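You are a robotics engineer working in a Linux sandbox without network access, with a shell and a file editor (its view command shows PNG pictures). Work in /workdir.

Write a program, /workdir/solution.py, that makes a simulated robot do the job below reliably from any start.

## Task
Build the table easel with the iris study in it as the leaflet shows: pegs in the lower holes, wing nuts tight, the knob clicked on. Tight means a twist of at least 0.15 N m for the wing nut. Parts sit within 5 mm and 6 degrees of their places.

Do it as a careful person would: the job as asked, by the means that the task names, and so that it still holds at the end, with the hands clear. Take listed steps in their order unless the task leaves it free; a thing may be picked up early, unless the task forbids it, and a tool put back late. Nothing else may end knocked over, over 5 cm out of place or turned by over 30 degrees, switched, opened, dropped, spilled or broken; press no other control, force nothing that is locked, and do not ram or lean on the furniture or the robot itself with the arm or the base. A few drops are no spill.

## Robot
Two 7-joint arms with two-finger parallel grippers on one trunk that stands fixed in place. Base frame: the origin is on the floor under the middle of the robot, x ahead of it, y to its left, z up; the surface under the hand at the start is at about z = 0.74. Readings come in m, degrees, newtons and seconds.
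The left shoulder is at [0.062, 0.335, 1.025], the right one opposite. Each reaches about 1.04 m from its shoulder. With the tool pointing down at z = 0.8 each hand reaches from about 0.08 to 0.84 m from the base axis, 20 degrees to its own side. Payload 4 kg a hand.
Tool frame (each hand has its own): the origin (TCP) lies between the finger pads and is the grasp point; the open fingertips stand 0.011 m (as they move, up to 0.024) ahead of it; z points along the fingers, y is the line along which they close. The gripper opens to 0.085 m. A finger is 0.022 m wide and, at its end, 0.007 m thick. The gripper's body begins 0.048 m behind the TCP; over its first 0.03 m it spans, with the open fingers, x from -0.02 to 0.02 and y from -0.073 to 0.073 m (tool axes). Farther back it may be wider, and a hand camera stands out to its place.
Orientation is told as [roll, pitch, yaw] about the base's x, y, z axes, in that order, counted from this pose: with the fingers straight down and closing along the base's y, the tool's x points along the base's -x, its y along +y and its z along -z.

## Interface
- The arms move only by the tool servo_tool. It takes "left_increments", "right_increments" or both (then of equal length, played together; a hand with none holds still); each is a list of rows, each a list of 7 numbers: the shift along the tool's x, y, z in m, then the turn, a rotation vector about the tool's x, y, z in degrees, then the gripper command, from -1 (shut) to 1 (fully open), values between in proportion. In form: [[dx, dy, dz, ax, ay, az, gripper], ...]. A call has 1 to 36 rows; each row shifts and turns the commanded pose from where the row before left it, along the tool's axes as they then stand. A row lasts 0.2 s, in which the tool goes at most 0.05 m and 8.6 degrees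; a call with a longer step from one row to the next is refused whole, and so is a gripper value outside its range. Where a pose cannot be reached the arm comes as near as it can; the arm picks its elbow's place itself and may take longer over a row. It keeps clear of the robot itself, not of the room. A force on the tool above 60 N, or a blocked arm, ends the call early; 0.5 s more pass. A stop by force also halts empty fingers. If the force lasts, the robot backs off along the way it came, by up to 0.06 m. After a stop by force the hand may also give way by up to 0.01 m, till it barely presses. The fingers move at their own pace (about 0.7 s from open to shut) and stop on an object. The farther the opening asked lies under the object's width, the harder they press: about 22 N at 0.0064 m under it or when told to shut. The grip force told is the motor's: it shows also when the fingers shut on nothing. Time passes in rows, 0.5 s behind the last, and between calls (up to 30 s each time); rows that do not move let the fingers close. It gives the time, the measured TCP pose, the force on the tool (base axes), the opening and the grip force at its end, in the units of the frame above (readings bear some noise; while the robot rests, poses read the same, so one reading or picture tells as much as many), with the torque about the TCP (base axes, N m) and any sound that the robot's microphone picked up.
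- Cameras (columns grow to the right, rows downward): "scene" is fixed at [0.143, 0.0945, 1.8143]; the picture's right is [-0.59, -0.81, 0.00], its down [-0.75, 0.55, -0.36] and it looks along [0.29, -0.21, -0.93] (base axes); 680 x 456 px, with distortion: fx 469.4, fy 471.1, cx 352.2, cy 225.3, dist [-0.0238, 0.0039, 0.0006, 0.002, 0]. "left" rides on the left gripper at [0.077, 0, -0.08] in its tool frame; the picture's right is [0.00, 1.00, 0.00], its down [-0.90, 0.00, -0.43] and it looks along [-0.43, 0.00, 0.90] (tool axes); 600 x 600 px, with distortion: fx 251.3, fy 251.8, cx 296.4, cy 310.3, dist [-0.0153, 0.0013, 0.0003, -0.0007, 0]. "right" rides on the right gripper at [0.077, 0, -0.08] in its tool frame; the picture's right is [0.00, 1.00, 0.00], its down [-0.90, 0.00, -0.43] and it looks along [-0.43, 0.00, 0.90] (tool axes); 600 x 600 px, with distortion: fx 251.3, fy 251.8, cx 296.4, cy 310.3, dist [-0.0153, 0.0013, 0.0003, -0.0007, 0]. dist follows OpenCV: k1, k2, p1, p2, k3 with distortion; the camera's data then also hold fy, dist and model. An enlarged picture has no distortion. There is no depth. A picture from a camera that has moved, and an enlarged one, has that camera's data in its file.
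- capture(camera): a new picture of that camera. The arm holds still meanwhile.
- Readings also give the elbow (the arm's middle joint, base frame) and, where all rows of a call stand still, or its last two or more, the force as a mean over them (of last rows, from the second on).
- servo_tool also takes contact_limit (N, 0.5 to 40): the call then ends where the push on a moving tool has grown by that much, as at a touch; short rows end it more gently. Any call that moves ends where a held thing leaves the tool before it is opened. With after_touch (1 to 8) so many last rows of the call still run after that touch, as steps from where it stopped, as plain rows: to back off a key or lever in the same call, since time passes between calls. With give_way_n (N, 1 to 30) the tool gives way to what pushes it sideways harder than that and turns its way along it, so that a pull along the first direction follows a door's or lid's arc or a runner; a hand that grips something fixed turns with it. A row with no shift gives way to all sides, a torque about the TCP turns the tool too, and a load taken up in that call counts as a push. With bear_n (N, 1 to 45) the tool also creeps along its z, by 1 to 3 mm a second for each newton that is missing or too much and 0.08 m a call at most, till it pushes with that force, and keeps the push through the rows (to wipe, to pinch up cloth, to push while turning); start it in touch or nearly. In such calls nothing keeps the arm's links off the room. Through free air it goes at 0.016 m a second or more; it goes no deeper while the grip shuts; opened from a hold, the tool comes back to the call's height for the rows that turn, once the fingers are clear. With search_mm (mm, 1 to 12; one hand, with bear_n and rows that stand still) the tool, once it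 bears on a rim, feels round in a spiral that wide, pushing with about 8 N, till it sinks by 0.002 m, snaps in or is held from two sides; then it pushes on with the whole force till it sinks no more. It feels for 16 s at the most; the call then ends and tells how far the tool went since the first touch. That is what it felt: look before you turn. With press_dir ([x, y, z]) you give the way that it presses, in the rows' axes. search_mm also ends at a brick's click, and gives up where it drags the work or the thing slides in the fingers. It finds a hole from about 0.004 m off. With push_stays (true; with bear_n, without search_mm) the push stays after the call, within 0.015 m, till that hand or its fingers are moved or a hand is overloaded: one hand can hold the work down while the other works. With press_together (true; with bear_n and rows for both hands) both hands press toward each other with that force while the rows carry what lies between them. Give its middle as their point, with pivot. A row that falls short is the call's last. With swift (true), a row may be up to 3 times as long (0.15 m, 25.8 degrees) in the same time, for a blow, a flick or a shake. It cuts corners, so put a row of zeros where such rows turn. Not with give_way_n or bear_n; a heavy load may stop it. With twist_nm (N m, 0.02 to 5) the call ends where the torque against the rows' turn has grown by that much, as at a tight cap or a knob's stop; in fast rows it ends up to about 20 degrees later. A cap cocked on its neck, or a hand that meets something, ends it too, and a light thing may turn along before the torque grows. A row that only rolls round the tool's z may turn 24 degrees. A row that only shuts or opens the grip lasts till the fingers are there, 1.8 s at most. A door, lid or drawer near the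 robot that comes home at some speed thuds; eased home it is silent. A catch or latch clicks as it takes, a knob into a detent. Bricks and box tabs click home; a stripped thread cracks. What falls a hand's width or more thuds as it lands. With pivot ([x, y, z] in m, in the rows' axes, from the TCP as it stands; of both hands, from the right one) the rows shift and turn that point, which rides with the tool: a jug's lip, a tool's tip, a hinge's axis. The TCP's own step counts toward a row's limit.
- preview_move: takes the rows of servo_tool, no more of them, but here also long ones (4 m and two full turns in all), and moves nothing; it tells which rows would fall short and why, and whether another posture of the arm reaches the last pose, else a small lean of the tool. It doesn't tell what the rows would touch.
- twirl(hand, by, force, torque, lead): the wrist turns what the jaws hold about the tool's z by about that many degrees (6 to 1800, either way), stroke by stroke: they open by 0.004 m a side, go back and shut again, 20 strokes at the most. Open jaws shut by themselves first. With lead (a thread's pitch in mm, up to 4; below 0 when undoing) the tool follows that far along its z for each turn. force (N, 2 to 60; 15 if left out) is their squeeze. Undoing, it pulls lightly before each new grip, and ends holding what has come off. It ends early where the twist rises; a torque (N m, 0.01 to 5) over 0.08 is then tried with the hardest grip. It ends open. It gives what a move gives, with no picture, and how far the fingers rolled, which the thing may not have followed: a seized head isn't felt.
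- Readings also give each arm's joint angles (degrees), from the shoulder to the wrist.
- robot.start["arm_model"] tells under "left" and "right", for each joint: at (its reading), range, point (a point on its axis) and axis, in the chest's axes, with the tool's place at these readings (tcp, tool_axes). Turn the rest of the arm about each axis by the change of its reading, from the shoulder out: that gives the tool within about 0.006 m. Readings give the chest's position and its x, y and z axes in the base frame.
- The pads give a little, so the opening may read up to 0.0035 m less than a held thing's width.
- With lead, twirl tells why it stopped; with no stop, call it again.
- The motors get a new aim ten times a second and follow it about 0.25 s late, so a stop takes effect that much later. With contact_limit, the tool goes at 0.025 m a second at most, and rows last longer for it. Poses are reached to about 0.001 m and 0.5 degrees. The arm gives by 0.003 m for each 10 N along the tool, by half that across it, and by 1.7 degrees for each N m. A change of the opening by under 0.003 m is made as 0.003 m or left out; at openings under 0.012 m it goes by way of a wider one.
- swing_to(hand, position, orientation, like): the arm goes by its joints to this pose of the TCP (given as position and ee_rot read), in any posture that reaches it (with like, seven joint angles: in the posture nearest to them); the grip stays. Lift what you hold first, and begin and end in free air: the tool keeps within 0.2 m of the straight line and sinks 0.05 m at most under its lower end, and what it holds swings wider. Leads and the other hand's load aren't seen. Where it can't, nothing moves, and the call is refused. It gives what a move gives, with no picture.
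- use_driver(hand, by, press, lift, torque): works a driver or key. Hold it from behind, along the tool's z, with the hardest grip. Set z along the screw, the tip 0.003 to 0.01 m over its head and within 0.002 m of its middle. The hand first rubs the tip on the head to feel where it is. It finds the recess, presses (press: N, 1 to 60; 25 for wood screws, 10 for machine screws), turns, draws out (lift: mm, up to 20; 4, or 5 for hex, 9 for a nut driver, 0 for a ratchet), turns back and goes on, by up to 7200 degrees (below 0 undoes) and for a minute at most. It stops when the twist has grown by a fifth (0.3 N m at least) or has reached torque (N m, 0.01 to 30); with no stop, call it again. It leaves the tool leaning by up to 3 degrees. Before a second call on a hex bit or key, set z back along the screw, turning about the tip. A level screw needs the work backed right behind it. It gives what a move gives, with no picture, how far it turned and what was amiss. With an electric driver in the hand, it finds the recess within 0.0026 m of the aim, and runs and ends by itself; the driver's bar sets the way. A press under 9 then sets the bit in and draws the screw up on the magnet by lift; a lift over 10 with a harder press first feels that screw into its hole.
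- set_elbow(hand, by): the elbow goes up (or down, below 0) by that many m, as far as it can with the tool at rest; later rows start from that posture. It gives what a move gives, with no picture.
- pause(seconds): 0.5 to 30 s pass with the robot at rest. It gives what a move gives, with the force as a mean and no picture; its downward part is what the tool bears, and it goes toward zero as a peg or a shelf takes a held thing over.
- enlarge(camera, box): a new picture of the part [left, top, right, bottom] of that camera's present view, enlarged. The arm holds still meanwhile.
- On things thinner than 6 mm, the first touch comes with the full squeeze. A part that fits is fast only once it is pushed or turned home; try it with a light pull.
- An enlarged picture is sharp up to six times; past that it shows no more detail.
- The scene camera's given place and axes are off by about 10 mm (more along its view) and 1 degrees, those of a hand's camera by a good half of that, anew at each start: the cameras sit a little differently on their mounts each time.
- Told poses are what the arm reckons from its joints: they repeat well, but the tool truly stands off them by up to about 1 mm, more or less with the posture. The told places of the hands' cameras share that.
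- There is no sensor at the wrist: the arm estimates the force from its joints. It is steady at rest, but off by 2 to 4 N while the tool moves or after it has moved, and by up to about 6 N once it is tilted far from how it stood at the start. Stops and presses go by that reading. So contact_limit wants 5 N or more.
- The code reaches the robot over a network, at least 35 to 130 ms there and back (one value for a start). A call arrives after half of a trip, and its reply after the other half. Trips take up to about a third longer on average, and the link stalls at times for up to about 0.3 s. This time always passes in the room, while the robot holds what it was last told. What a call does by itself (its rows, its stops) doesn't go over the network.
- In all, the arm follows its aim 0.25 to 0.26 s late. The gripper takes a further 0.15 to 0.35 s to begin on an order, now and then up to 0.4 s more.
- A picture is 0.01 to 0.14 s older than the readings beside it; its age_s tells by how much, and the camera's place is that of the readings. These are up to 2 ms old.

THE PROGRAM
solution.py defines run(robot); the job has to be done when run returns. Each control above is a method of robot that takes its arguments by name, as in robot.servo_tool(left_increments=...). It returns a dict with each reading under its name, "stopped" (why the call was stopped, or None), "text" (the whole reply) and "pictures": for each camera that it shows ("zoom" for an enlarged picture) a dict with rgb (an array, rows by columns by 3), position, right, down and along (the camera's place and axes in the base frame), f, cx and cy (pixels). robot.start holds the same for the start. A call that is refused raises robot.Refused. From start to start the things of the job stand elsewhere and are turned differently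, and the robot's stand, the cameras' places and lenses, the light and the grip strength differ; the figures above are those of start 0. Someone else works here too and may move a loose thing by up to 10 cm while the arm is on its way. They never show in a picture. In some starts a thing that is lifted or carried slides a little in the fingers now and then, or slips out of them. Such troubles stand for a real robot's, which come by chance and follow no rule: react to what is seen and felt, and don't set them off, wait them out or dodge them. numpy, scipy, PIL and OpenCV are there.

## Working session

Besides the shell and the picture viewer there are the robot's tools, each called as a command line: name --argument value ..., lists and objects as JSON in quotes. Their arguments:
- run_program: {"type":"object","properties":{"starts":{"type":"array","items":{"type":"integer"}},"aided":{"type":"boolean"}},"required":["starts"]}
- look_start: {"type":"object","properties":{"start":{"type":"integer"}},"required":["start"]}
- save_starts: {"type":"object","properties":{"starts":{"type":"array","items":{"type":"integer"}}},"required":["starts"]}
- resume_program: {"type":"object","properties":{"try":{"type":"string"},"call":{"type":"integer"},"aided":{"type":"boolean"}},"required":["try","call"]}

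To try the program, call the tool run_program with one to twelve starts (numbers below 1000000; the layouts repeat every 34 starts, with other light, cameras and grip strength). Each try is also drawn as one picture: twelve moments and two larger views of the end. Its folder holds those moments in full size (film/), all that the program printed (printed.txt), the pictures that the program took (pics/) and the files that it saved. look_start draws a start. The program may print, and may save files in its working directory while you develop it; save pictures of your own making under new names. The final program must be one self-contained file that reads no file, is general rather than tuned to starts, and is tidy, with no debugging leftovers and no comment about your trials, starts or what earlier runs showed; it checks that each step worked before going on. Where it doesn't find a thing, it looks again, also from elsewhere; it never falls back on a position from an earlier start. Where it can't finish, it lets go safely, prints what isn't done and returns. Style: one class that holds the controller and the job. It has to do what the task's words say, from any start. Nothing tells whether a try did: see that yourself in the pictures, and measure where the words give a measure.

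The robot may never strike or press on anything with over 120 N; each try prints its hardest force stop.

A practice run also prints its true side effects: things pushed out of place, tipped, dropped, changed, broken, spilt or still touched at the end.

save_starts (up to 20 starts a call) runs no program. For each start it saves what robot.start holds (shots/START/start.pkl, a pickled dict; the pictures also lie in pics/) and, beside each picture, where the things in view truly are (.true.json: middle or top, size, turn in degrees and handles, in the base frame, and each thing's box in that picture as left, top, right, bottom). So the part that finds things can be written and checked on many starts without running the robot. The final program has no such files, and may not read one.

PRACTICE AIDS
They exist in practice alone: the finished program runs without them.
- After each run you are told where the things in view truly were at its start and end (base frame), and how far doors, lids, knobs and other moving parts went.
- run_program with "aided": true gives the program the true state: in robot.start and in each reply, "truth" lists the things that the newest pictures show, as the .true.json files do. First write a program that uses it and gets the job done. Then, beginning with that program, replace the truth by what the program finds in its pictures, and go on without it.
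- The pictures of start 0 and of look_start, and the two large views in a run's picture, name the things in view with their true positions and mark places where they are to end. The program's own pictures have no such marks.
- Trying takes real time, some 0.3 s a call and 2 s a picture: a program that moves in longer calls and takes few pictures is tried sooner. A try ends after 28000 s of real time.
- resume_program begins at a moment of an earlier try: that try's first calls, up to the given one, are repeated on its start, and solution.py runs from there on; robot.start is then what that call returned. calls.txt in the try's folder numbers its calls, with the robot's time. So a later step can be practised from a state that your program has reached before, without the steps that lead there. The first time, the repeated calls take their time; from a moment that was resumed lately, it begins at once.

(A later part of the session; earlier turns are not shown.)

```bash
cd /workdir && cat src/a_geom.py src/b_arm.py
```

```text
"""Builds the table easel with the iris study in it, step by step as the leaflet shows.

Every part is known by its shape. The shapes are fitted to the pictures to tell where the
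parts lie, how they sit in the fingers and where they have to go. Poses are 4 x 4 matrices,
lengths are in metres (in the drawings of the parts in millimetres), angles in degrees.
"""
import itertools
import re
from types import SimpleNamespace as Record

import cv2
import numpy as np
from scipy import ndimage
from scipy.spatial.transform import Rotation

MM = 0.001
UP = np.array([0.0, 0.0, 1.0])


# ---------------------------------------------------------------- poses

def unit(v):
    v = np.asarray(v, float)
    return v / np.maximum(np.linalg.norm(v, axis=-1, keepdims=True), 1e-12)


def frame(rotation=None, position=(0, 0, 0)):
    pose = np.eye(4)
    if rotation is not None:
        pose[:3, :3] = rotation
    pose[:3, 3] = position
    return pose


def shift(x=0.0, y=0.0, z=0.0):
    return frame(None, (x, y, z))


def turn(axis, angle):
    axis = np.eye(3)['xyz'.index(axis)] if isinstance(axis, str) else unit(axis)
    return frame(cv2.Rodrigues(axis * np.radians(angle))[0])


def nudge(six):
    """The pose of a small shift and a rotation vector (radians)."""
    return frame(cv2.Rodrigues(np.asarray(six[3:], float))[0], six[:3])


def inverse(pose):
    return frame(pose[:3, :3].T, -pose[:3, :3].T @ pose[:3, 3])


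def rigid(pose):
    """The pose, rid of rounding errors."""
    return frame(Rotation.from_matrix(pose[:3, :3]).as_matrix(), pose[:3, 3])


def apply(pose, points):
    return np.asarray(points, float) @ pose[:3, :3].T + pose[:3, 3]


def rotation_vector(rotation):
    return Rotation.from_matrix(rotation).as_rotvec()


def apart(a, b):
    """Distance and angle between two poses."""
    return (float(np.linalg.norm(a[:3, 3] - b[:3, 3])),
            float(np.degrees(np.linalg.norm(rotation_vector(a[:3, :3].T @ b[:3, :3])))))


def between(a, b, share):
    spin = rotation_vector(a[:3, :3].T @ b[:3, :3]) * share
    return frame(a[:3, :3] @ cv2.Rodrigues(spin)[0], a[:3, 3] + share * (b[:3, 3] - a[:3, 3]))


def moved(pose, offset):
    return frame(pose[:3, :3], pose[:3, 3] + offset)


def about(point, motion):
    """The motion, carried out about a point."""
    return shift(*point) @ motion @ shift(*(-np.asarray(point)))


def heading(v):
    return float(np.degrees(np.arctan2(v[1], v[0])))


FINGERS_DOWN = np.diag([-1.0, 1.0, -1.0])


def pose_from_reading(position, angles):
    return frame(Rotation.from_euler('xyz', angles, degrees=True).as_matrix() @ FINGERS_DOWN, position)


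def angles_of(pose):
    m = pose[:3, :3] @ FINGERS_DOWN
    pitch = np.arctan2(-m[2, 0], np.hypot(m[0, 0], m[1, 0]))
    if np.hypot(m[0, 0], m[1, 0]) < 1e-6:
        return np.degrees([0.0, pitch, np.arctan2(-m[0, 1], m[1, 1])]).tolist()
    return np.degrees([np.arctan2(m[2, 1], m[2, 2]), pitch, np.arctan2(m[1, 0], m[0, 0])]).tolist()


# ---------------------------------------------------------------- shapes

def block(x, y, z):
    """A box by its extents in mm; a single number is a width about the middle."""
    return np.array([(-e / 2, e / 2) if np.isscalar(e) else e for e in (x, y, z)], float) * MM


def carve(blocks, cuts):
    """The solid boxes and the edges (start, end, two face normals, convex) of blocks less cuts."""
    grid = [np.unique(np.round([b[a] for b in (*blocks, *cuts)], 9)) for a in range(3)]
    middles = np.stack(np.meshgrid(*[(g[1:] + g[:-1]) / 2 for g in grid], indexing='ij'), -1)
    filled = np.zeros(middles.shape[:3], bool)
    for group, value in ((blocks, True), (cuts, False)):
        for b in group:
            filled[((middles > b[:, 0]) & (middles < b[:, 1])).all(-1)] = value
    edges = []
    for a in range(3):
        b, c = (a + 1) % 3, (a + 2) % 3
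        cells = np.pad(filled.transpose(a, b, c), ((0, 0), (1, 1), (1, 1)))
        for j, k in itertools.product(range(len(grid[b])), range(len(grid[c]))):
            at = 0
            for quad, run in itertools.groupby(tuple(q.ravel()) for q in cells[:, j:j + 2, k:k + 2]):
                length = len(list(run))
                if sum(quad) % 2:
                    convex = sum(quad) == 1
                    odd = np.array(divmod(quad.index(convex), 2)) * 2 - 1
                    ends = np.zeros((2, 3))
                    ends[:, a], ends[:, b], ends[:, c] = grid[a][[at, at + length]], grid[b][j], grid[c][k]
                    sign = -1 if convex else 1
                    edges.append((*ends, sign * odd[0] * np.eye(3)[b], sign * odd[1] * np.eye(3)[c], convex))
                at += length
    solids, left = [], filled.copy()
    while left.any():
        low = np.argwhere(left)[0]
        high = low + 1
        for a, grow in itertools.product((2, 1, 0), (1, -1)):
            while True:
                trial = np.array([low, high])
                trial[int(grow > 0), a] += grow
                if trial.min() < 0 or trial[1, a] > filled.shape[a] or not filled[tuple(map(slice, *trial))].all():
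                    break
                low, high = trial
        left[tuple(map(slice, low, high))] = False
        solids.append([(grid[a][low[a]], grid[a][high[a]]) for a in range(3)])
    return [np.array(s) for s in solids], edges


def ring(centre, axis, radius, cap, hole=False, convex=True, sides=32):
    """The edges of a circle (mm) about an axis; cap tells which way its flat face looks."""
    e = np.roll(np.eye(3), -axis, 0)
    angles = np.arange(2 * sides + 1) * np.pi / sides
    out = np.cos(angles)[:, None] * e[1] + np.sin(angles)[:, None] * e[2]
    points = (np.array(centre) + out * radius / np.cos(np.pi / sides)) * MM
    return [(points[i], points[i + 2], cap * e[0], out[i + 1] * (-1 if hole else 1), convex)
            for i in range(0, 2 * sides, 2)]


def plate(outline, thickness):
    """The edges of a counter-clockwise outline in the x-z plane (mm) that is so thick along y."""
    edges = []
    for (x0, z0), (x1, z1) in zip(outline, outline[1:]):
        out = unit([z1 - z0, 0, x0 - x1])
        for side in (-1, 1):
            y = side * thickness / 2
            edges.append((np.array([x0, y, z0]) * MM, np.array([x1, y, z1]) * MM, np.array([0, side, 0]), out, True))
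    return edges


def shape(blocks=(), cuts=(), rods=(), lines=(), extra=(), fillet=0.0):
    """A shape of carved blocks, upright rods (x, y, from z, to z, radius), more edges and more boxes."""
    solids, edges = carve(blocks, cuts) if blocks else ([], [])
    radii = [fillet * MM * e[4] for e in edges] + [0.0] * len(lines)
    edges = edges + list(lines)
    rods = np.array(rods, float).reshape(-1, 5) * MM
    around = [np.array([(x - r, x + r), (y - r, y + r), (z0, z1)]) for x, y, z0, z1, r in rods]
    inside = [b.mean(1, keepdims=True) + (b - b.mean(1, keepdims=True)) * [[0.72], [0.72], [1]] for b in around]
    hull = np.array([*blocks, *around, *extra])
    start, end, first, second, convex = (np.array([e[i] for e in edges]) for i in range(5))
    bounds = np.stack([hull[:, :, 0].min(0), hull[:, :, 1].max(0)], 1)
    return Record(start=start, end=end, first=first.astype(float), second=second.astype(float), convex=convex,
                  radius=np.array(radii), rods=rods, solids=np.array(solids + inside), hull=hull,
                  bounds=bounds, middle=bounds.mean(1))


def corners(box):
    return np.array(list(itertools.product(*box)))


# ---------------------------------------------------------------- the arms

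def spins(axis, angles):
    """Rotation matrices about y or z, for an array of angles in radians."""
    c, s, zero, one = np.cos(angles), np.sin(angles), np.zeros_like(angles), np.ones_like(angles)
    rows = (c, zero, s, zero, one, zero, -s, zero, c) if axis == 'y' else (c, -s, zero, s, c, zero, zero, zero, one)
    return np.stack(rows, -1).reshape(np.shape(angles) + (3, 3))


def make_arm(model, chest):
    """The arm's measures when it stands straight up, its joints turning about z and y by turns."""
    back, points, axes = np.eye(4), [], []
    for at, point, axis in zip(model['at'], model['point'], model['axis']):
        points.append(apply(back, point))
        axes.append(back[:3, :3] @ axis)
        back = about(points[-1], turn(axes[-1], -at)) @ back
    tool = back @ frame(np.array(model['tool_axes']).T, model['tcp'])
    tool[:3, :3] = np.round(tool[:3, :3])
    return Record(shoulder=chest + (points[0][0], points[0][1], points[1][2]), range=np.array(model['range'], float),
                  signs=np.sign([a[2 - i % 2] for i, a in enumerate(axes)]), tool=tool[:3, :3],
                  offsets=(points[2][1] - points[0][1], points[4][1] - points[2][1]),
                  lengths=(points[3][2] - points[1][2], points[5][2] - points[3][2], tool[2, 3] - points[5][2]))


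def forward(arm, joints):
    """Tool poses, elbows and wrists for an array of joint angles."""
    q = np.radians(np.asarray(joints, float) * arm.signs)
    upper = spins('z', q[..., 0]) @ spins('y', q[..., 1])
    rolled = upper @ spins('z', q[..., 2])
    fore = rolled @ spins('y', q[..., 3])
    hand = fore @ spins('z', q[..., 4]) @ spins('y', q[..., 5]) @ spins('z', q[..., 6])
    elbow = arm.shoulder + upper @ (0, arm.offsets[0], arm.lengths[0])
    wrist = elbow + rolled[..., 1] * arm.offsets[1] + fore[..., 2] * arm.lengths[1]
    pose = np.zeros(q.shape[:-1] + (4, 4))
    pose[..., :3, :3], pose[..., :3, 3], pose[..., 3, 3] = hand @ arm.tool, wrist + hand[..., 2] * arm.lengths[2], 1
    return pose, elbow, wrist


ARM_ROLLS = np.arange(-120.0, 121.0, 20.0)


def postures(arm, poses, rolls=ARM_ROLLS):
    """Joint angles [pose, posture, joint] for each roll of the upper arm and both ways of the wrist; NaN if none."""
    (a, b), (upper, fore, hand) = arm.offsets, arm.lengths
    to = (poses[:, :3, 3] - poses[:, :3, 2] * hand - arm.shoulder)[:, None]
    q3 = np.radians(rolls * arm.signs[2])[None] + np.zeros((len(poses), 1))
    c3, s3 = np.cos(q3), np.sin(q3)
    with np.errstate(invalid='ignore'):
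        rest = (to ** 2).sum(2) - a * a - b * b - upper ** 2 - fore ** 2 - 2 * a * b * c3
        q4 = np.arctan2(a * s3, upper) + arm.signs[3] * np.arccos(rest / (2 * fore * np.hypot(upper, a * s3)))
        x, y = fore * np.sin(q4) * c3 - b * s3, a + fore * np.sin(q4) * s3 + b * c3
        z = upper + fore * np.cos(q4)
        q2 = np.arccos(to[..., 2] / np.hypot(x, z)) - np.arctan2(x, z)
    q1 = np.arctan2(to[..., 1], to[..., 0]) - np.arctan2(y, np.cos(q2) * x + np.sin(q2) * z)
    base = spins('z', q1) @ spins('y', q2) @ spins('z', q3) @ spins('y', q4)
    m = base.swapaxes(-1, -2) @ (poses[:, None, :3, :3] @ arm.tool.T)
    q5, q7 = np.arctan2(m[..., 1, 2], m[..., 0, 2]), np.arctan2(m[..., 2, 1], -m[..., 2, 0])
    q6 = np.arccos(np.clip(m[..., 2, 2], -1, 1))
    q = np.concatenate([np.stack([q1, q2, q3, q4, q5, q6, q7], -1),
                        np.stack([q1, q2, q3, q4, q5 + np.pi, -q6, q7 + np.pi], -1)], 1)
    return (np.degrees(q) * arm.signs + 180) % 360 - 180


def strain(arm, joints):
    """What a posture costs: little with the elbow up and the joints far from their ends, infinite beyond them."""
    q = np.nan_to_num(joints)
    room = np.minimum(q - arm.range[:, 0], arm.range[:, 1] - q)
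    swing, lift = (np.radians(q[..., i] * arm.signs[i]) for i in (0, 1))
    inward = -arm.lengths[0] * np.sin(lift) * np.sin(swing) * np.sign(arm.shoulder[1])
    cost = ((np.maximum(25 - room, 0) / 20) ** 2).sum(-1) + (np.maximum(35 - q[..., 3], 0) / 20) ** 2
    cost += (np.maximum(25 - np.abs(q[..., 5]), 0) / 15) ** 2 + (np.maximum(15 - np.abs(q[..., 1]), 0) / 15) ** 2
    cost += (q[..., 2] / 110) ** 2 + 0.3 * (q[..., 5] < 0) + (np.maximum(inward - 0.22, 0) / 0.1) ** 2
    cost += (np.maximum(0.08 - arm.lengths[0] * np.cos(lift), 0) / 0.1) ** 2
    usable = np.isfinite(joints).all(-1) & (room > 4).all(-1) & (q[..., 3] > 12) & (np.abs(q[..., 0]) < 130)
    return np.where(usable, cost, np.inf)


def track(arm, joints, poses):
    """The joint angles along the poses when the joints move as little as they can; None where they can't follow."""
    path = []
    for pose in poses:
        for _ in range(8):
            tools = forward(arm, joints + np.vstack([np.zeros(7), 0.01 * np.eye(7)]))[0]
            tools = np.concatenate([tools, pose[None]])
            spin = tools[1:, :3, :3] @ tools[0, :3, :3].T
            change = np.hstack([tools[1:, :3, 3] - tools[0, :3, 3],
                                0.15 * (spin[:, [2, 0, 1], [1, 2, 0]] - spin[:, [1, 2, 0], [2, 0, 1]])])
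            if np.linalg.norm(change[7]) < 0.001:
                break
            slope = change[:7].T / 0.01
            joints = joints + slope.T @ np.linalg.solve(slope @ slope.T + 2e-8 * np.eye(6), change[7])
        else:
            return None
        if (joints < arm.range[:, 0] + 2).any() or (joints > arm.range[:, 1] - 2).any():
            return None
        path.append(joints)


def straight(start, end, pace=0.04, spin=7.5):
    """Poses on the straight way from one pose to another, so many metres and degrees apart at the most."""
    distance, angle = apart(start, end)
    count = int(max(np.ceil(distance / pace - 1e-6), np.ceil(angle / spin - 1e-6), 1))
    return [between(start, end, (i + 1) / count) for i in range(count)]


def by_joints(arm, start, end):
    """Joint angles on the straight way between two postures, so close that the tool takes one row for each."""
    tools = forward(arm, np.linspace(start, end, 41))[0]
    cosines = (np.einsum('nij,nij->n', tools[1:, :3, :3], tools[:-1, :3, :3]) - 1) / 2
    rows = np.maximum(np.linalg.norm(np.diff(tools[:, :3, 3], axis=0), axis=1) / 0.045,
                      np.degrees(np.arccos(np.clip(cosines, -1, 1))) / 8)
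    rows = np.cumsum(np.append(0, np.maximum(rows, np.abs(end - start).max() / 40 / 12) + 1e-6))
    shares = np.interp(np.linspace(0, rows[-1], int(rows[-1]) + 2)[1:], rows, np.linspace(0, 1, 41))
    return start + shares[:, None] * (end - start)


# ---------------------------------------------------------------- keeping clear

def fingertip(opening):
    """How far the fingertips stand ahead of the TCP."""
    return 0.0243 - 0.057 + np.sqrt(0.057 ** 2 - (opening / 2 - 0.005) ** 2)


def hand_boxes(opening, wider=0.0):
    """The hand in its tool frame: the pads, the fingers' backs, knuckles and links, the body, camera and wrist.

    The fingers' boxes also hold them when they are opened so much wider.
    """
    inner, outer = opening / 2 / MM, (opening + wider) / 2 / MM
    tip, root = fingertip(opening) / MM, fingertip(opening + wider) / MM - 38
    finger = [(22, (inner, outer + 7), (root, tip)), (17, (inner + 7, outer + 14), (root, tip - 6)),
              (40, (inner + 1, outer + 34), (root - 20, tip - 38)),
              (40, (min(inner + 1, 20), 71 + outer / 7), (-93, -39))]
    return np.array([block(x, sorted((side * y[0], side * y[1])), z) for x, y, z in finger for side in (-1, 1)]
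                    + [block(46, 88, (-104, -45)), block(82, 82, (-255, -98)), block((-59, -30), 40, (-126, -80)),
                       block((60, 105), 40, (-122, -76)), block((35, 70), 18, (-132, -98)),
                       block((30, 83), 96, (-177, -133)), block(110, 110, (-365, -255))])


def placed(boxes, poses):
    """Boxes at each of the poses as [pose, box, 5, 3]: three axes, the middle and the half sizes."""
    poses = np.reshape(poses, (-1, 4, 4))
    out = np.empty((len(poses), boxes.shape[-3], 5, 3))
    out[:, :, :3] = poses[:, None, :3, :3].swapaxes(-1, -2)
    out[:, :, 3] = boxes.mean(-1) @ poses[:, :3, :3].swapaxes(-1, -2) + poses[:, None, :3, 3]
    out[:, :, 4] = (boxes[..., 1] - boxes[..., 0]) / 2
    return out


def hull_at(sort, pose):
    return placed(sort.form.hull, pose)[0]


def grown(boxes, by):
    boxes = boxes.copy()
    boxes[..., 4, :] += by
    return boxes


def as_blockers(boxes, slack):
    """Placed boxes as things that block a view: each with its extents, its pose and how much smaller it counts."""
    return [(np.stack([-box[4], box[4]], 1)[None], frame(box[:3].T, box[3]), slack) for box in boxes]


def link_boxes(arm, joints):
    """Boxes round the upper arm and the forearm, for each posture."""
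    _, elbow, wrist = forward(arm, np.reshape(joints, (-1, 7)))
    ends = [np.broadcast_to(arm.shoulder, elbow.shape), elbow, wrist]
    out = np.empty((len(elbow), 2, 5, 3))
    for i, radius in enumerate((0.06, 0.052)):
        along = unit(ends[i + 1] - ends[i])
        side = unit(np.cross(along, (0.01, 0.02, 1.0)))
        out[:, i, 0], out[:, i, 1], out[:, i, 2] = side, np.cross(along, side), along
        out[:, i, 3], out[:, i, 4] = (ends[i] + ends[i + 1]) / 2 + 0.02 * along, radius
        out[:, i, 4, 2] = np.linalg.norm(ends[i + 1] - ends[i], axis=1) / 2 + 0.03
    return out


def clearance(movers, fixed, far=0.05):
    """For each set of moving boxes, a lower bound of its distance to the fixed boxes; below 0 where they overlap."""
    least = np.full(len(movers), far)
    if not len(fixed) or not len(movers):
        return least
    radius = np.linalg.norm(movers[..., 4, :], axis=-1)
    local = (movers[..., 3, :].reshape(-1, 3) @ fixed[:, :3].reshape(-1, 3).T).reshape(radius.shape + (-1, 3))
    outside = np.maximum(np.abs(local - np.einsum('nij,nj->ni', fixed[:, :3], fixed[:, 3])) - fixed[:, 4], 0)
    k, m, n = np.nonzero((outside ** 2).sum(-1) < (radius[..., None] + far) ** 2)
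    a, b = movers[k, m], fixed[n]
    axes = np.concatenate([a[:, :3], b[:, :3], np.cross(a[:, :3, None], b[:, None, :3]).reshape(-1, 9, 3)], 1)
    length = np.linalg.norm(axes, axis=2)
    gap = np.abs(axes @ (a[:, 3] - b[:, 3])[..., None])
    for box in (a, b):
        gap = gap - np.abs(axes @ box[:, :3].swapaxes(1, 2)) @ box[:, 4, :, None]
    np.minimum.at(least, k, np.where(length > 1e-3, gap[..., 0] / np.maximum(length, 1e-3), -1).max(1, initial=-1))
    return least


def lowest(movers):
    """The height of the lowest corner of each set of boxes."""
    return (movers[..., 3, 2] - (np.abs(movers[..., :3, 2]) * movers[..., 4, :]).sum(-1)).min(-1)
```

```bash
cd /workdir && cat src/c_vision.py src/d_parts.py
```

```text
# ---------------------------------------------------------------- pictures

def make_view(picture, camera):
    """A picture without distortion, with its camera's told pose."""
    image = picture['rgb']
    f, centre = float(picture['f']), np.array([picture['cx'], picture['cy']], float)
    if picture.get('dist') is not None:
        lens = np.array([[f, 0, centre[0]], [0, picture.get('fy', f), centre[1]], [0, 0, 1]])
        ideal = np.array([[f, 0, centre[0]], [0, f, centre[1]], [0, 0, 1]])
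        image = cv2.undistort(image, lens, np.asarray(picture['dist'], float), None, ideal)
    axes = np.stack([picture['right'], picture['down'], picture['along']], 1)
    told = frame(Rotation.from_matrix(axes).as_matrix(), picture['position'])
    return Record(camera=camera, image=image, f=f, centre=centre, told=told, pose=told,
                  size=np.array(image.shape[1::-1]), blockers=[], maps={})


def pixels(view, seen):
    """Pixels of points that are given in the camera's frame."""
    return view.centre + view.f * seen[..., :2] / np.maximum(seen[..., 2:], 1e-3)


def project(view, points):
    return pixels(view, apply(inverse(view.pose), points))


def on_plane(view, uv, height):
    uv = np.asarray(uv, float)
    rays = np.concatenate([(uv - view.centre) / view.f, np.ones(uv.shape[:-1] + (1,))], -1) @ view.pose[:3, :3].T
    return view.pose[:3, 3] + rays * ((height - view.pose[2, 3]) / np.minimum(rays[..., 2:], -1e-6))


def hidden(points, eye, boxes, slack):
    """Whether any of the boxes, made smaller by slack, lies between each point and the eye."""
    if not len(boxes) or not len(points):
        return np.zeros(len(points), bool)
    way = eye - points
    way = np.where(np.abs(way) < 1e-9, 1e-9, way)[:, None]
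    a = (boxes[:, :, 0] + slack - points[:, None]) / way
    b = (boxes[:, :, 1] - slack - points[:, None]) / way
    enter, leave = np.minimum(a, b).max(2), np.maximum(a, b).min(2)
    return ((enter < leave) & (leave > 0) & (enter < 1)).any(1)


def edge_table(form, eye):
    """The shape's edges and the outlines of its rods as seen from the eye, fillets allowed for."""
    start, end, first, second = form.start, form.end, form.first, form.second
    sight = unit(eye - (start + end) / 2)
    a, b = (first * sight).sum(1), (second * sight).sum(1)
    facing = np.where(form.convex, np.maximum(a, b) > 0.03, np.minimum(a, b) > 0.03)
    outline = form.convex & (np.minimum(a, b) <= 0)
    out = unit(np.cross(end - start, sight))
    out *= np.sign((out * (first + second)).sum(1))[:, None]
    offset = form.radius[:, None] * (np.where(outline[:, None], out, unit(first + second)) - first - second)
    start, end = start + offset, end + offset
    for x, y, z0, z1, radius in form.rods:
        to = (eye - (x, y, 0)) * (1, 1, 0)
        near = min(radius / max(np.linalg.norm(to), 1e-6), 1.0)
        for side in (-1, 1):
            normal = near * unit(to) + side * np.sqrt(1 - near ** 2) * np.cross(UP, unit(to))
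            start = np.vstack([start, (x, y, z0) + radius * normal])
            end = np.vstack([end, (x, y, z1) + radius * normal])
            facing, outline, out = np.append(facing, near < 0.5), np.append(outline, True), np.vstack([out, normal])
    return start, end, facing, outline, out


def edge_samples(view, form, pose, others=(), gap=7.0):
    """Points on the edges of a shape that the view shows; others are (boxes, pose, slack) in the way."""
    to_camera = inverse(view.pose) @ pose
    eye = inverse(to_camera)[:3, 3]
    start, end, facing, outline, out = edge_table(form, eye)
    depth = np.maximum(np.minimum(apply(to_camera, start)[:, 2], apply(to_camera, end)[:, 2]), 0.05)
    across = np.linalg.norm(np.cross(end - start, unit(eye - (start + end) / 2)), axis=1)
    spread = np.cumsum(np.minimum(view.f * across / depth / gap, 150) * facing)
    count = np.diff(np.floor(spread + 0.5), prepend=0).astype(int)
    edge = np.repeat(np.arange(len(start)), count)
    share = (np.arange(len(edge)) - np.repeat(np.cumsum(count) - count, count) + 0.5) / np.maximum(count[edge], 1)
    points = start[edge] + share[:, None] * (end - start)[edge]
    seen = apply(to_camera, points)
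    uv = pixels(view, seen)
    keep = (seen[:, 2] > 0.02) & (uv > 4).all(1) & (uv < view.size - 5).all(1)
    keep[keep] = ~hidden(points[keep] + 0.0015 * unit(eye - points[keep]), eye, form.solids,
                         0.0001 + 0.4 * form.radius.max())
    for boxes, place, slack in (*others, *view.blockers):
        into = inverse(place) @ pose
        keep[keep] = ~hidden(apply(into, points[keep]), apply(into, eye), boxes, slack)
    edge, points, uv = edge[keep], points[keep], uv[keep]
    along = unit(pixels(view, apply(to_camera, points + 1e-4 * unit(end - start)[edge])) - uv)
    normal = along[:, ::-1] * (1, -1)
    normal *= np.where(((pixels(view, apply(to_camera, points + 1e-4 * out[edge])) - uv) * normal).sum(1) < 0,
                       -1, 1)[:, None]
    return Record(points=points, uv=uv, normal=normal, edge=edge, share=share[keep], outline=outline[edge])


def slopes(view):
    """The picture's gradients along its columns and rows, with the dark tones stretched."""
    if not hasattr(view, 'slopes'):
        image = cv2.GaussianBlur(view.image.astype(np.float32), (0, 0), 0.7)
        image = 255 * ((image + 12) / 267) ** 0.75
        view.slopes = [cv2.Scharr(image, cv2.CV_32F, *d, scale=1 / 32) for d in ((1, 0), (0, 1))]
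    return view.slopes


def edge_profiles(view, samples, reach):
    """How strong an edge the picture shows at each step across each sample."""
    steps = np.arange(-reach - 1, reach + 2)
    along = samples.normal[:, ::-1] * (-1, 1)
    total = np.zeros((2, len(along), len(steps), 3), np.float32)
    for side in (-1.5, 0, 1.5):
        at = ((samples.uv + side * along)[:, None] + steps[:, None] * samples.normal[:, None]).astype(np.float32)
        for k, slope in enumerate(slopes(view)):
            total[k] += cv2.remap(slope, at[..., 0], at[..., 1], cv2.INTER_LINEAR) / 3
    across, lengthwise = (np.linalg.norm(total[0] * d[:, None, :1] + total[1] * d[:, None, 1:], axis=2)
                          for d in (samples.normal, along))
    return steps, across, lengthwise


def edge_matches(view, samples, reach, keep=3):
    """For each sample the offsets and strengths of the best picture edges within reach pixels."""
    steps, across, lengthwise = edge_profiles(view, samples, reach)
    before, here, after = across[:, :-2], across[:, 1:-1], across[:, 2:]
    peak = (here > before) & (here >= after) & (here > 2.5) & (here > 2 * lengthwise[:, 1:-1])
    offset = steps[1:-1] + 0.5 * (before - after) / np.minimum(before - 2 * here + after, -1e-6) * peak
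    strength = peak * here / (here + 8)
    best = np.argsort(-strength * np.exp(-0.5 * (offset / reach) ** 2), 1)[:, :keep]
    return np.take_along_axis(offset, best, 1), np.take_along_axis(strength, best, 1)


def fit(arrange, spread, reaches, others, start=None):
    """Fits numbers with the given spreads (or covariance), so that the shapes' edges lie on the pictures' edges.

    arrange(numbers) lists (key, view, camera pose, shape, pose). reaches are the search widths,
    in pixels, of the rounds. The result holds the numbers, their uncertainty and, for each
    listed sight, the number of samples and the share of them that found an edge.
    """
    spread = np.linalg.cholesky(spread) if np.ndim(spread) == 2 else np.diag(spread)
    numbers = np.zeros(len(spread)) if start is None else np.linalg.solve(spread, start)
    information, support = np.eye(len(spread)), []

    def in_camera(x):
        return [inverse(camera) @ pose for _, _, camera, _, pose in arrange(spread @ x)]

    for reach in reaches:
        sights, now = arrange(spread @ numbers), in_camera(numbers)
        probes = [in_camera(numbers + 1e-3 * e) for e in np.eye(len(spread))]
        rows, offsets, strengths, weights, owners = [], [], [], [], []
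        for i, (key, view, camera, form, pose) in enumerate(sights):
            view.pose = camera
            samples = edge_samples(view, form, pose, others(key, view))
            if len(samples.uv) < 6:
                continue
            row = np.zeros((len(samples.uv), len(spread)))
            for k, probe in enumerate(probes):
                if np.abs(probe[i] - now[i]).max() > 1e-13:
                    row[:, k] = ((pixels(view, apply(probe[i], samples.points)) - samples.uv)
                                 * samples.normal).sum(1) / 1e-3
            offset, strength = edge_matches(view, samples, int(np.ceil(reach)))
            rows.append(row)
            offsets.append(offset)
            strengths.append(strength)
            weights.append(1 / (1 + np.bincount(samples.edge)[samples.edge] / 8))
            owners.append(np.full(len(row), i))
        if not rows:
            support = [(0, 0.0)] * len(sights)
            break
        rows, offsets, strengths, weights, owners = map(np.concatenate, (rows, offsets, strengths, weights, owners))
        step = np.zeros(len(spread))
        for width in np.maximum(reach * np.array([0.6, 0.45, 0.35, 0.25, 0.2, 0.2]), 0.7):
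            miss = offsets - (rows @ step)[:, None]
            belief = strengths / (1 + (miss / width) ** 2) ** 2
            pick = belief.argmax(1)[:, None]
            weight = weights * np.take_along_axis(belief, pick, 1)[:, 0] / width ** 2
            information = rows.T @ (rows * weight[:, None]) + np.eye(len(spread))
            step = np.linalg.solve(information, rows.T @ (weight * np.take_along_axis(offsets, pick, 1)[:, 0]) - numbers)
        numbers = numbers + step
        found = ((np.abs(offsets - (rows @ step)[:, None]) < 1.5) & (strengths > 0)).any(1)
        support = [(int((owners == i).sum()), float(found[owners == i].mean()) if (owners == i).any() else 0.0)
                   for i in range(len(sights))]
    cover = spread @ np.linalg.inv(information) @ spread.T
    count = sum(n for n, _ in support)
    return Record(numbers=spread @ numbers, cover=cover, error=np.sqrt(np.diag(cover)), support=support, count=count,
                  share=sum(n * s for n, s in support) / max(count, 1))


# ---------------------------------------------------------------- the parts

def pair(make):
    """What make gives for the left and for the right side, in one list."""
    return [thing for side in (-1, 1) for thing in make(side)]


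def bores(radius, height):
    return pair(lambda s: ring((70 * s, 0, 0), 2, radius, -1, True) + ring((70 * s, 0, height), 2, radius, 1, True))


def slot(floor=-1):
    return block(25, 11, (floor, 60))


def kind(form, tone, rests, grips, turns=1, heavy=False):
    """A kind of part.

    rests names the axes that may point up as it lies loose, the usual one first. grips lists the
    closing axis and the block between the pads, with 'round' where they touch it along a line only.
    Turned about its z by a turns-th of a circle, it is the same.
    """
    ups = {'z': np.eye(4), '-z': turn('x', 180), 'y': turn('x', 90), '-y': turn('x', -90),
           'x': turn('y', -90), '-x': turn('y', 90)}
    lying = []
    for name in rests.split():
        outline = apply(ups[name], corners(form.bounds))
        lying.append(shift(*-outline.mean(0)[:2], -outline[:, 2].min()) @ ups[name])
    return Record(form=form, tone=tone, rests=lying, grips=grips, heavy=heavy, grasps=None,
                  small=np.ptp(form.bounds, axis=1).max() < 0.04,
                  alike=np.array([turn('z', 360 * i / turns) for i in range(turns)]))


WING = [(6.5, 1.65), (11.9, 4.1), (16.8, 12.9), (15.9, 17.8), (11.3, 17.8), (6.2, 10.1)]
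KINDS = {
    'sole': kind(shape([block(210, 50, (0, 28))],
                       [slot(8)] + pair(lambda s: [block((70 * s - 15.5, 70 * s + 15.5), 60, (12, 40))])),
                 'dark', 'z -z y', [('y', block(100, 50, (0, 28))), ('z', block(100, 50, (0, 28)))], 2, heavy=True),
    'foot': kind(shape([block(30, (-85, 75), (0, 20)), block(30, 72, (0, 52))],
                       [block(40, 51, (-1, 12)), block(19, 19, (-1, 60))], [(0, -66, 20, 32.5, 4)],
                       ring((0, -66, 33.5), 2, 3.3, 1) + ring((0, -66, 20), 2, 4, 1, convex=False), fillet=0.6),
                 'light', 'z x -x -z', [('x', block(30, 72, (12, 52))), ('y', block(30, 72, (20, 52)))]),
    'upright': kind(shape([block(18, 18, (0, 178))], [], [(0, 0, 178, 201, 3)],
                          pair(lambda s: ring((0, 9 * s, 58), 1, 4.4, s, True) + ring((0, 9 * s, 86), 1, 4.4, s, True))
                          + ring((0, 0, 201), 2, 2, 1), fillet=0.3),
                    'light', '-y x', [('x', block(18, 18, (0, 178))), ('y', block(18, 18, (0, 178)))], 2),
    'peg': kind(shape(rods=[(0, 0, 0, 19, 7), (0, 0, -16, 0, 4)], extra=[block(4, 4, (-17, 20))],
                      lines=ring((0, 0, 0), 2, 7, -1) + ring((0, 0, 20), 2, 6, 1) + ring((0, 0, -17), 2, 3, -1)),
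                'dark', 'y -z', [('x', block(14, 14, (0, 19)), 'round')], 12),
    'trough': kind(shape([block(176, 34, (0, 16))], [block(116, 24, (5, 30))], lines=bores(4.6, 16), fillet=0.3),
                   'light', 'z -z y', [('y', block(176, 34, (0, 16))), ('z', block(176, 34, (0, 16)))], 2),
    'ledge': kind(shape([block(190, (-40, 18), (0, 16))], [slot(), block(108, (-28, -14.4), (5, 30))]
                        + pair(lambda s: [block((70 * s - 9.5, 70 * s + 9.5), 19, 60)]), fillet=0.3),
                  'light', 'z -z y -y', [('y', block(190, (-40, 18), (0, 16))), ('z', block(190, (-40, 18), (0, 16)))]),
    'rail': kind(shape([block(176, 28.5, (0, 12))], [slot()], lines=bores(3.87, 12), fillet=0.3),
                 'light', 'z y', [('y', block(176, 28.5, (0, 12))), ('z', block(176, 28.5, (0, 12)))], 2),
    'nut': kind(shape(rods=[(0, 0, 0, 9.15, 6.5)],
                      extra=pair(lambda s: [block(sorted((6.5 * s, 12.8 * s)), 2.5, (3, 12)),
                                            block(sorted((10.2 * s, 16.9 * s)), 2.5, (9, 17.8))]),
                      lines=ring((0, 0, 0), 2, 6.5, -1) + ring((0, 0, 9.15), 2, 6.5, 1)
                      + pair(lambda s: plate([(s * x, z) for x, z in WING][::s], 2.5))),
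                'brass', 'y z', [], 2),
    'mast': kind(shape([block(24, 10, (0, 248))], [], [(0, 0, 248, 257, 3)], ring((0, 0, 257), 2, 2.5, 1), fillet=0.7),
                 'light', 'x y', [('y', block(24, 10, (0, 248))), ('x', block(24, 10, (0, 248)))], 2),
    'study': kind(shape([block(100, 12, (0, 147))], fillet=0.3),
                  'paper', 'z -y y x -x', [('y', block(100, 12, (121, 147)))]),
    'clamp': kind(shape([block(52, (-35, 12), (0, 18))], [block(25.5, 11.5, 60), block(60, (-28.6, -13.5), (-1, 5))],
                        fillet=0.7),
                  'light', 'z -z y -y x -x', [('x', block(52, (-35, 12), (0, 18))), ('y', block(52, (-35, 12), (0, 18))),
                                              ('z', block(52, (-35, 12), (0, 18)))]),
    'knob': kind(shape(rods=[(0, 0, 0, 13, 11)], extra=[block(8, 8, (0, 16))],
                       lines=ring((0, 0, 0), 2, 11, -1) + ring((0, 0, 13), 2, 11, 1)),
                 'dark', 'z -z y', [('x', block(22, 22, (0, 13)), 'round')], 12),
}
FINGER_ROOM = 0.007


def block_pinches(sort):
    """Yields the pinches of a part's grips: the pose of the fingertips' middle, the width and the cost."""
    for name, box, *touch in sort.grips:
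        closing = 'xyz'.index(name)
        short, long = sorted({0, 1, 2} - {closing}, key=lambda a: box[a, 1] - box[a, 0])
        if touch:
            short, long = 1 - closing, 2
        size = box[:, 1] - box[:, 0]
        spots = np.tile(box.mean(1), (int(size[long] / 0.002) + 1, 1 if touch else int(size[short] / 0.002) + 1, 1))
        spots[..., long] += np.linspace(-0.48, 0.48, spots.shape[0])[:, None] * size[long]
        spots[..., short] += 0 if touch else np.linspace(-0.45, 0.45, spots.shape[1]) * size[short]
        spots = spots.reshape(-1, 3)
        full = min(len(spots), 11 if touch else 110)
        pace, brim = np.clip(size[long] / 8, 0.0015, 0.012), 0.003 if touch else 1e-9
        for angle in np.radians(np.arange(0, 360, 15)):
            z = np.cos(angle) * np.eye(3)[long] + np.sin(angle) * np.eye(3)[short]
            rotation = np.stack([np.cross(np.eye(3)[closing], z), np.eye(3)[closing], z], 1)
            depths = [np.sign(z[short]) * (size[short] / 2 - spare - 0.011 * abs(z[long]))
                      for spare in (0.0022, 0.006, 0.013, 0.022)] if abs(z[short]) > 0.01 else [0.0]
            for depth, along in itertools.product(depths, np.arange(-size[long] / 2 - 0.006, size[long] / 2 + 0.01, pace)):
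                tip = box.mean(1) + depth * np.eye(3)[short] + along * np.eye(3)[long]
                seen = (spots - tip) @ rotation
                held = np.clip(np.min([0.011 - np.abs(seen[:, 0]), -seen[:, 2], seen[:, 2] + 0.034], 0) / brim, 0, 1)
                if held.sum() >= (3.5 if touch else 0.45 * min(full, 60)):
                    lever = np.linalg.norm(np.delete(held @ spots / held.sum() - sort.form.middle, closing))
                    yield (frame(rotation, tip), size[closing],
                           2 * (1 - min(held.sum() / full, 1)) + (lever / (0.012 if sort.heavy else 0.09)) ** 2)


def nut_pinches():
    """Yields the pinches of a wing nut: its boss from above, and its wing tips from either side."""
    yield frame(FINGERS_DOWN, (0, 0, 0.0027)), 0.013, 0.0
    for side in (0, 180):
        yield turn('z', side) @ frame([[0, 1, 0], [0, 0, -1], [-1, 0, 0]], (0, -0.0056, 0.0129)), 0.034, 0.0


def grasps_of(sort):
    """All the ways to pinch a kind of part: tool poses in its frame, widths, the hand's boxes and costs."""
    if sort.grasps is not None:
        return sort.grasps
    found = [(pinch @ shift(0, 0, -fingertip(width)) @ turn('z', flip), width, cost)
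             for pinch, width, cost in (block_pinches(sort) if sort.grips else nut_pinches()) for flip in (0, 180)]
    tools, widths, costs = map(np.array, zip(*found))
    boxes = np.array([hand_boxes(w, FINGER_ROOM) for w in np.unique(widths)])[np.unique(widths, return_inverse=True)[1]]
    fine = (costs < 4) & (clearance(placed(boxes, tools), placed(sort.form.hull, np.eye(4))[0], 0.001) > -0.0003)
    fine = np.nonzero(fine)[0][np.argsort(costs[fine], kind='stable')]
    copies = sort.alike[:max(len(sort.alike) // 2, 1)]
    index = np.repeat(fine, len(copies))
    sort.grasps = Record(tool=(copies @ tools[fine, None]).reshape(-1, 4, 4), width=widths[index],
                         boxes=boxes[index], cost=costs[index])
    return sort.grasps


def step(name, seat, mates, leads, sights=(), stands=np.eye(4)):
    """A step of the leaflet, in the sole's frame and in mm.

    mates are the earlier steps whose parts take this one, each with the point where it enters. leads
    are the offsets that the part passes, counted back from its seat; sights its points that have to be seen.
    """
    return Record(name=name, seat=shift(*np.array(seat) * MM) @ stands, leads=np.array(leads) * MM,
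                  mates=[(number, np.array(point) * MM) for number, point in mates], sights=np.array(sights) * MM)


SIDES = ((0, -70), (1, 70))
LEAFLET = (
    [step('sole', (0, 0, 0), [], [(0, 0, 70)])]
    + [step('foot', (x, 0, 0), [(0, (x, 0, 28))], [(0, 0, 22), (0, 0, 50)]) for _, x in SIDES]
    + [step('upright', (x, 0, 12), [(1 + i, (x, 0, 52))], [(0, 0, 46), (0, 0, 66)], [(0, 0, 0), (0, 0, -20)])
       for i, x in SIDES]
    + [step('peg', (x, -9, 70), [(3 + i, (x, -9, 70))], [(0, -23, 0), (0, -45, 0)], [(0, 0, -25)], turn('x', 90))
       for i, x in SIDES]
    + [step('trough', (0, -66, 20), [(1 + i, (x, -66, 33)) for i, x in SIDES], [(0, 0, 19), (0, -15, 45)]),
       step('ledge', (0, 0, 77), [(3 + i, (x, 0, 190)) for i, x in SIDES], [(0, 0, 142), (0, 0, 162)]),
       step('rail', (0, 0, 190), [(3 + i, (x, 0, 213)) for i, x in SIDES], [(0, 0, 29), (0, 0, 49)])]
    + [step('nut', (x, 0, 207.8), [(3 + i, (x, 0, 213))], [(0, 0, 12), (0, 0, 35)]) for i, x in SIDES]
    + [step('mast', (0, 0, 8), [(9, (0, 0, 202))], [(0, 0, 200), (0, 0, 220)], [(0, 0, 0), (0, 0, -20)]),
       step('study', (0, -21.2, 82), [(8, (0, -21.2, 93))], [(0, 0, 17), (0, -40, 35)]),
       step('clamp', (0, 0, 224), [(12, (0, 0, 256))], [(0, 0, 47), (0, 0, 67)]),
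       step('knob', (0, 0, 256), [(12, (0, 0, 265))], [(0, 0, 15), (0, 0, 35)])])
STUDY = 13

# How far a part may be off its seat: along x, y and z in mm, and about them in degrees.
PLAY = {'sole': (1.5, 1.5, 0.8, 0.15, 0.15, 0.6), 'foot': (0.35, 0.35, 0.05, 0, 0, 0.5),
        'upright': (0.5, 0.5, 0.1, 0.4, 0.4, 1.5), 'peg': (1, 1, 1, 0, 0, 0), 'trough': (0.7, 0.7, 0.2, 0, 0, 0.4),
        'ledge': (1, 1, 0.5, 0.7, 0.4, 0.5), 'rail': (1.5, 1.5, 0.2, 0.3, 0.2, 0.6), 'nut': (1, 1, 0.5, 0, 0, 5),
        'mast': (0.5, 0.5, 0.1, 0.3, 0.3, 2), 'study': (3, 0.6, 0.5, 1, 0.3, 0.6), 'clamp': (1.5, 1.5, 1, 2, 1, 1.5),
        'knob': (1.5, 1.5, 1, 0, 0, 0)}
```

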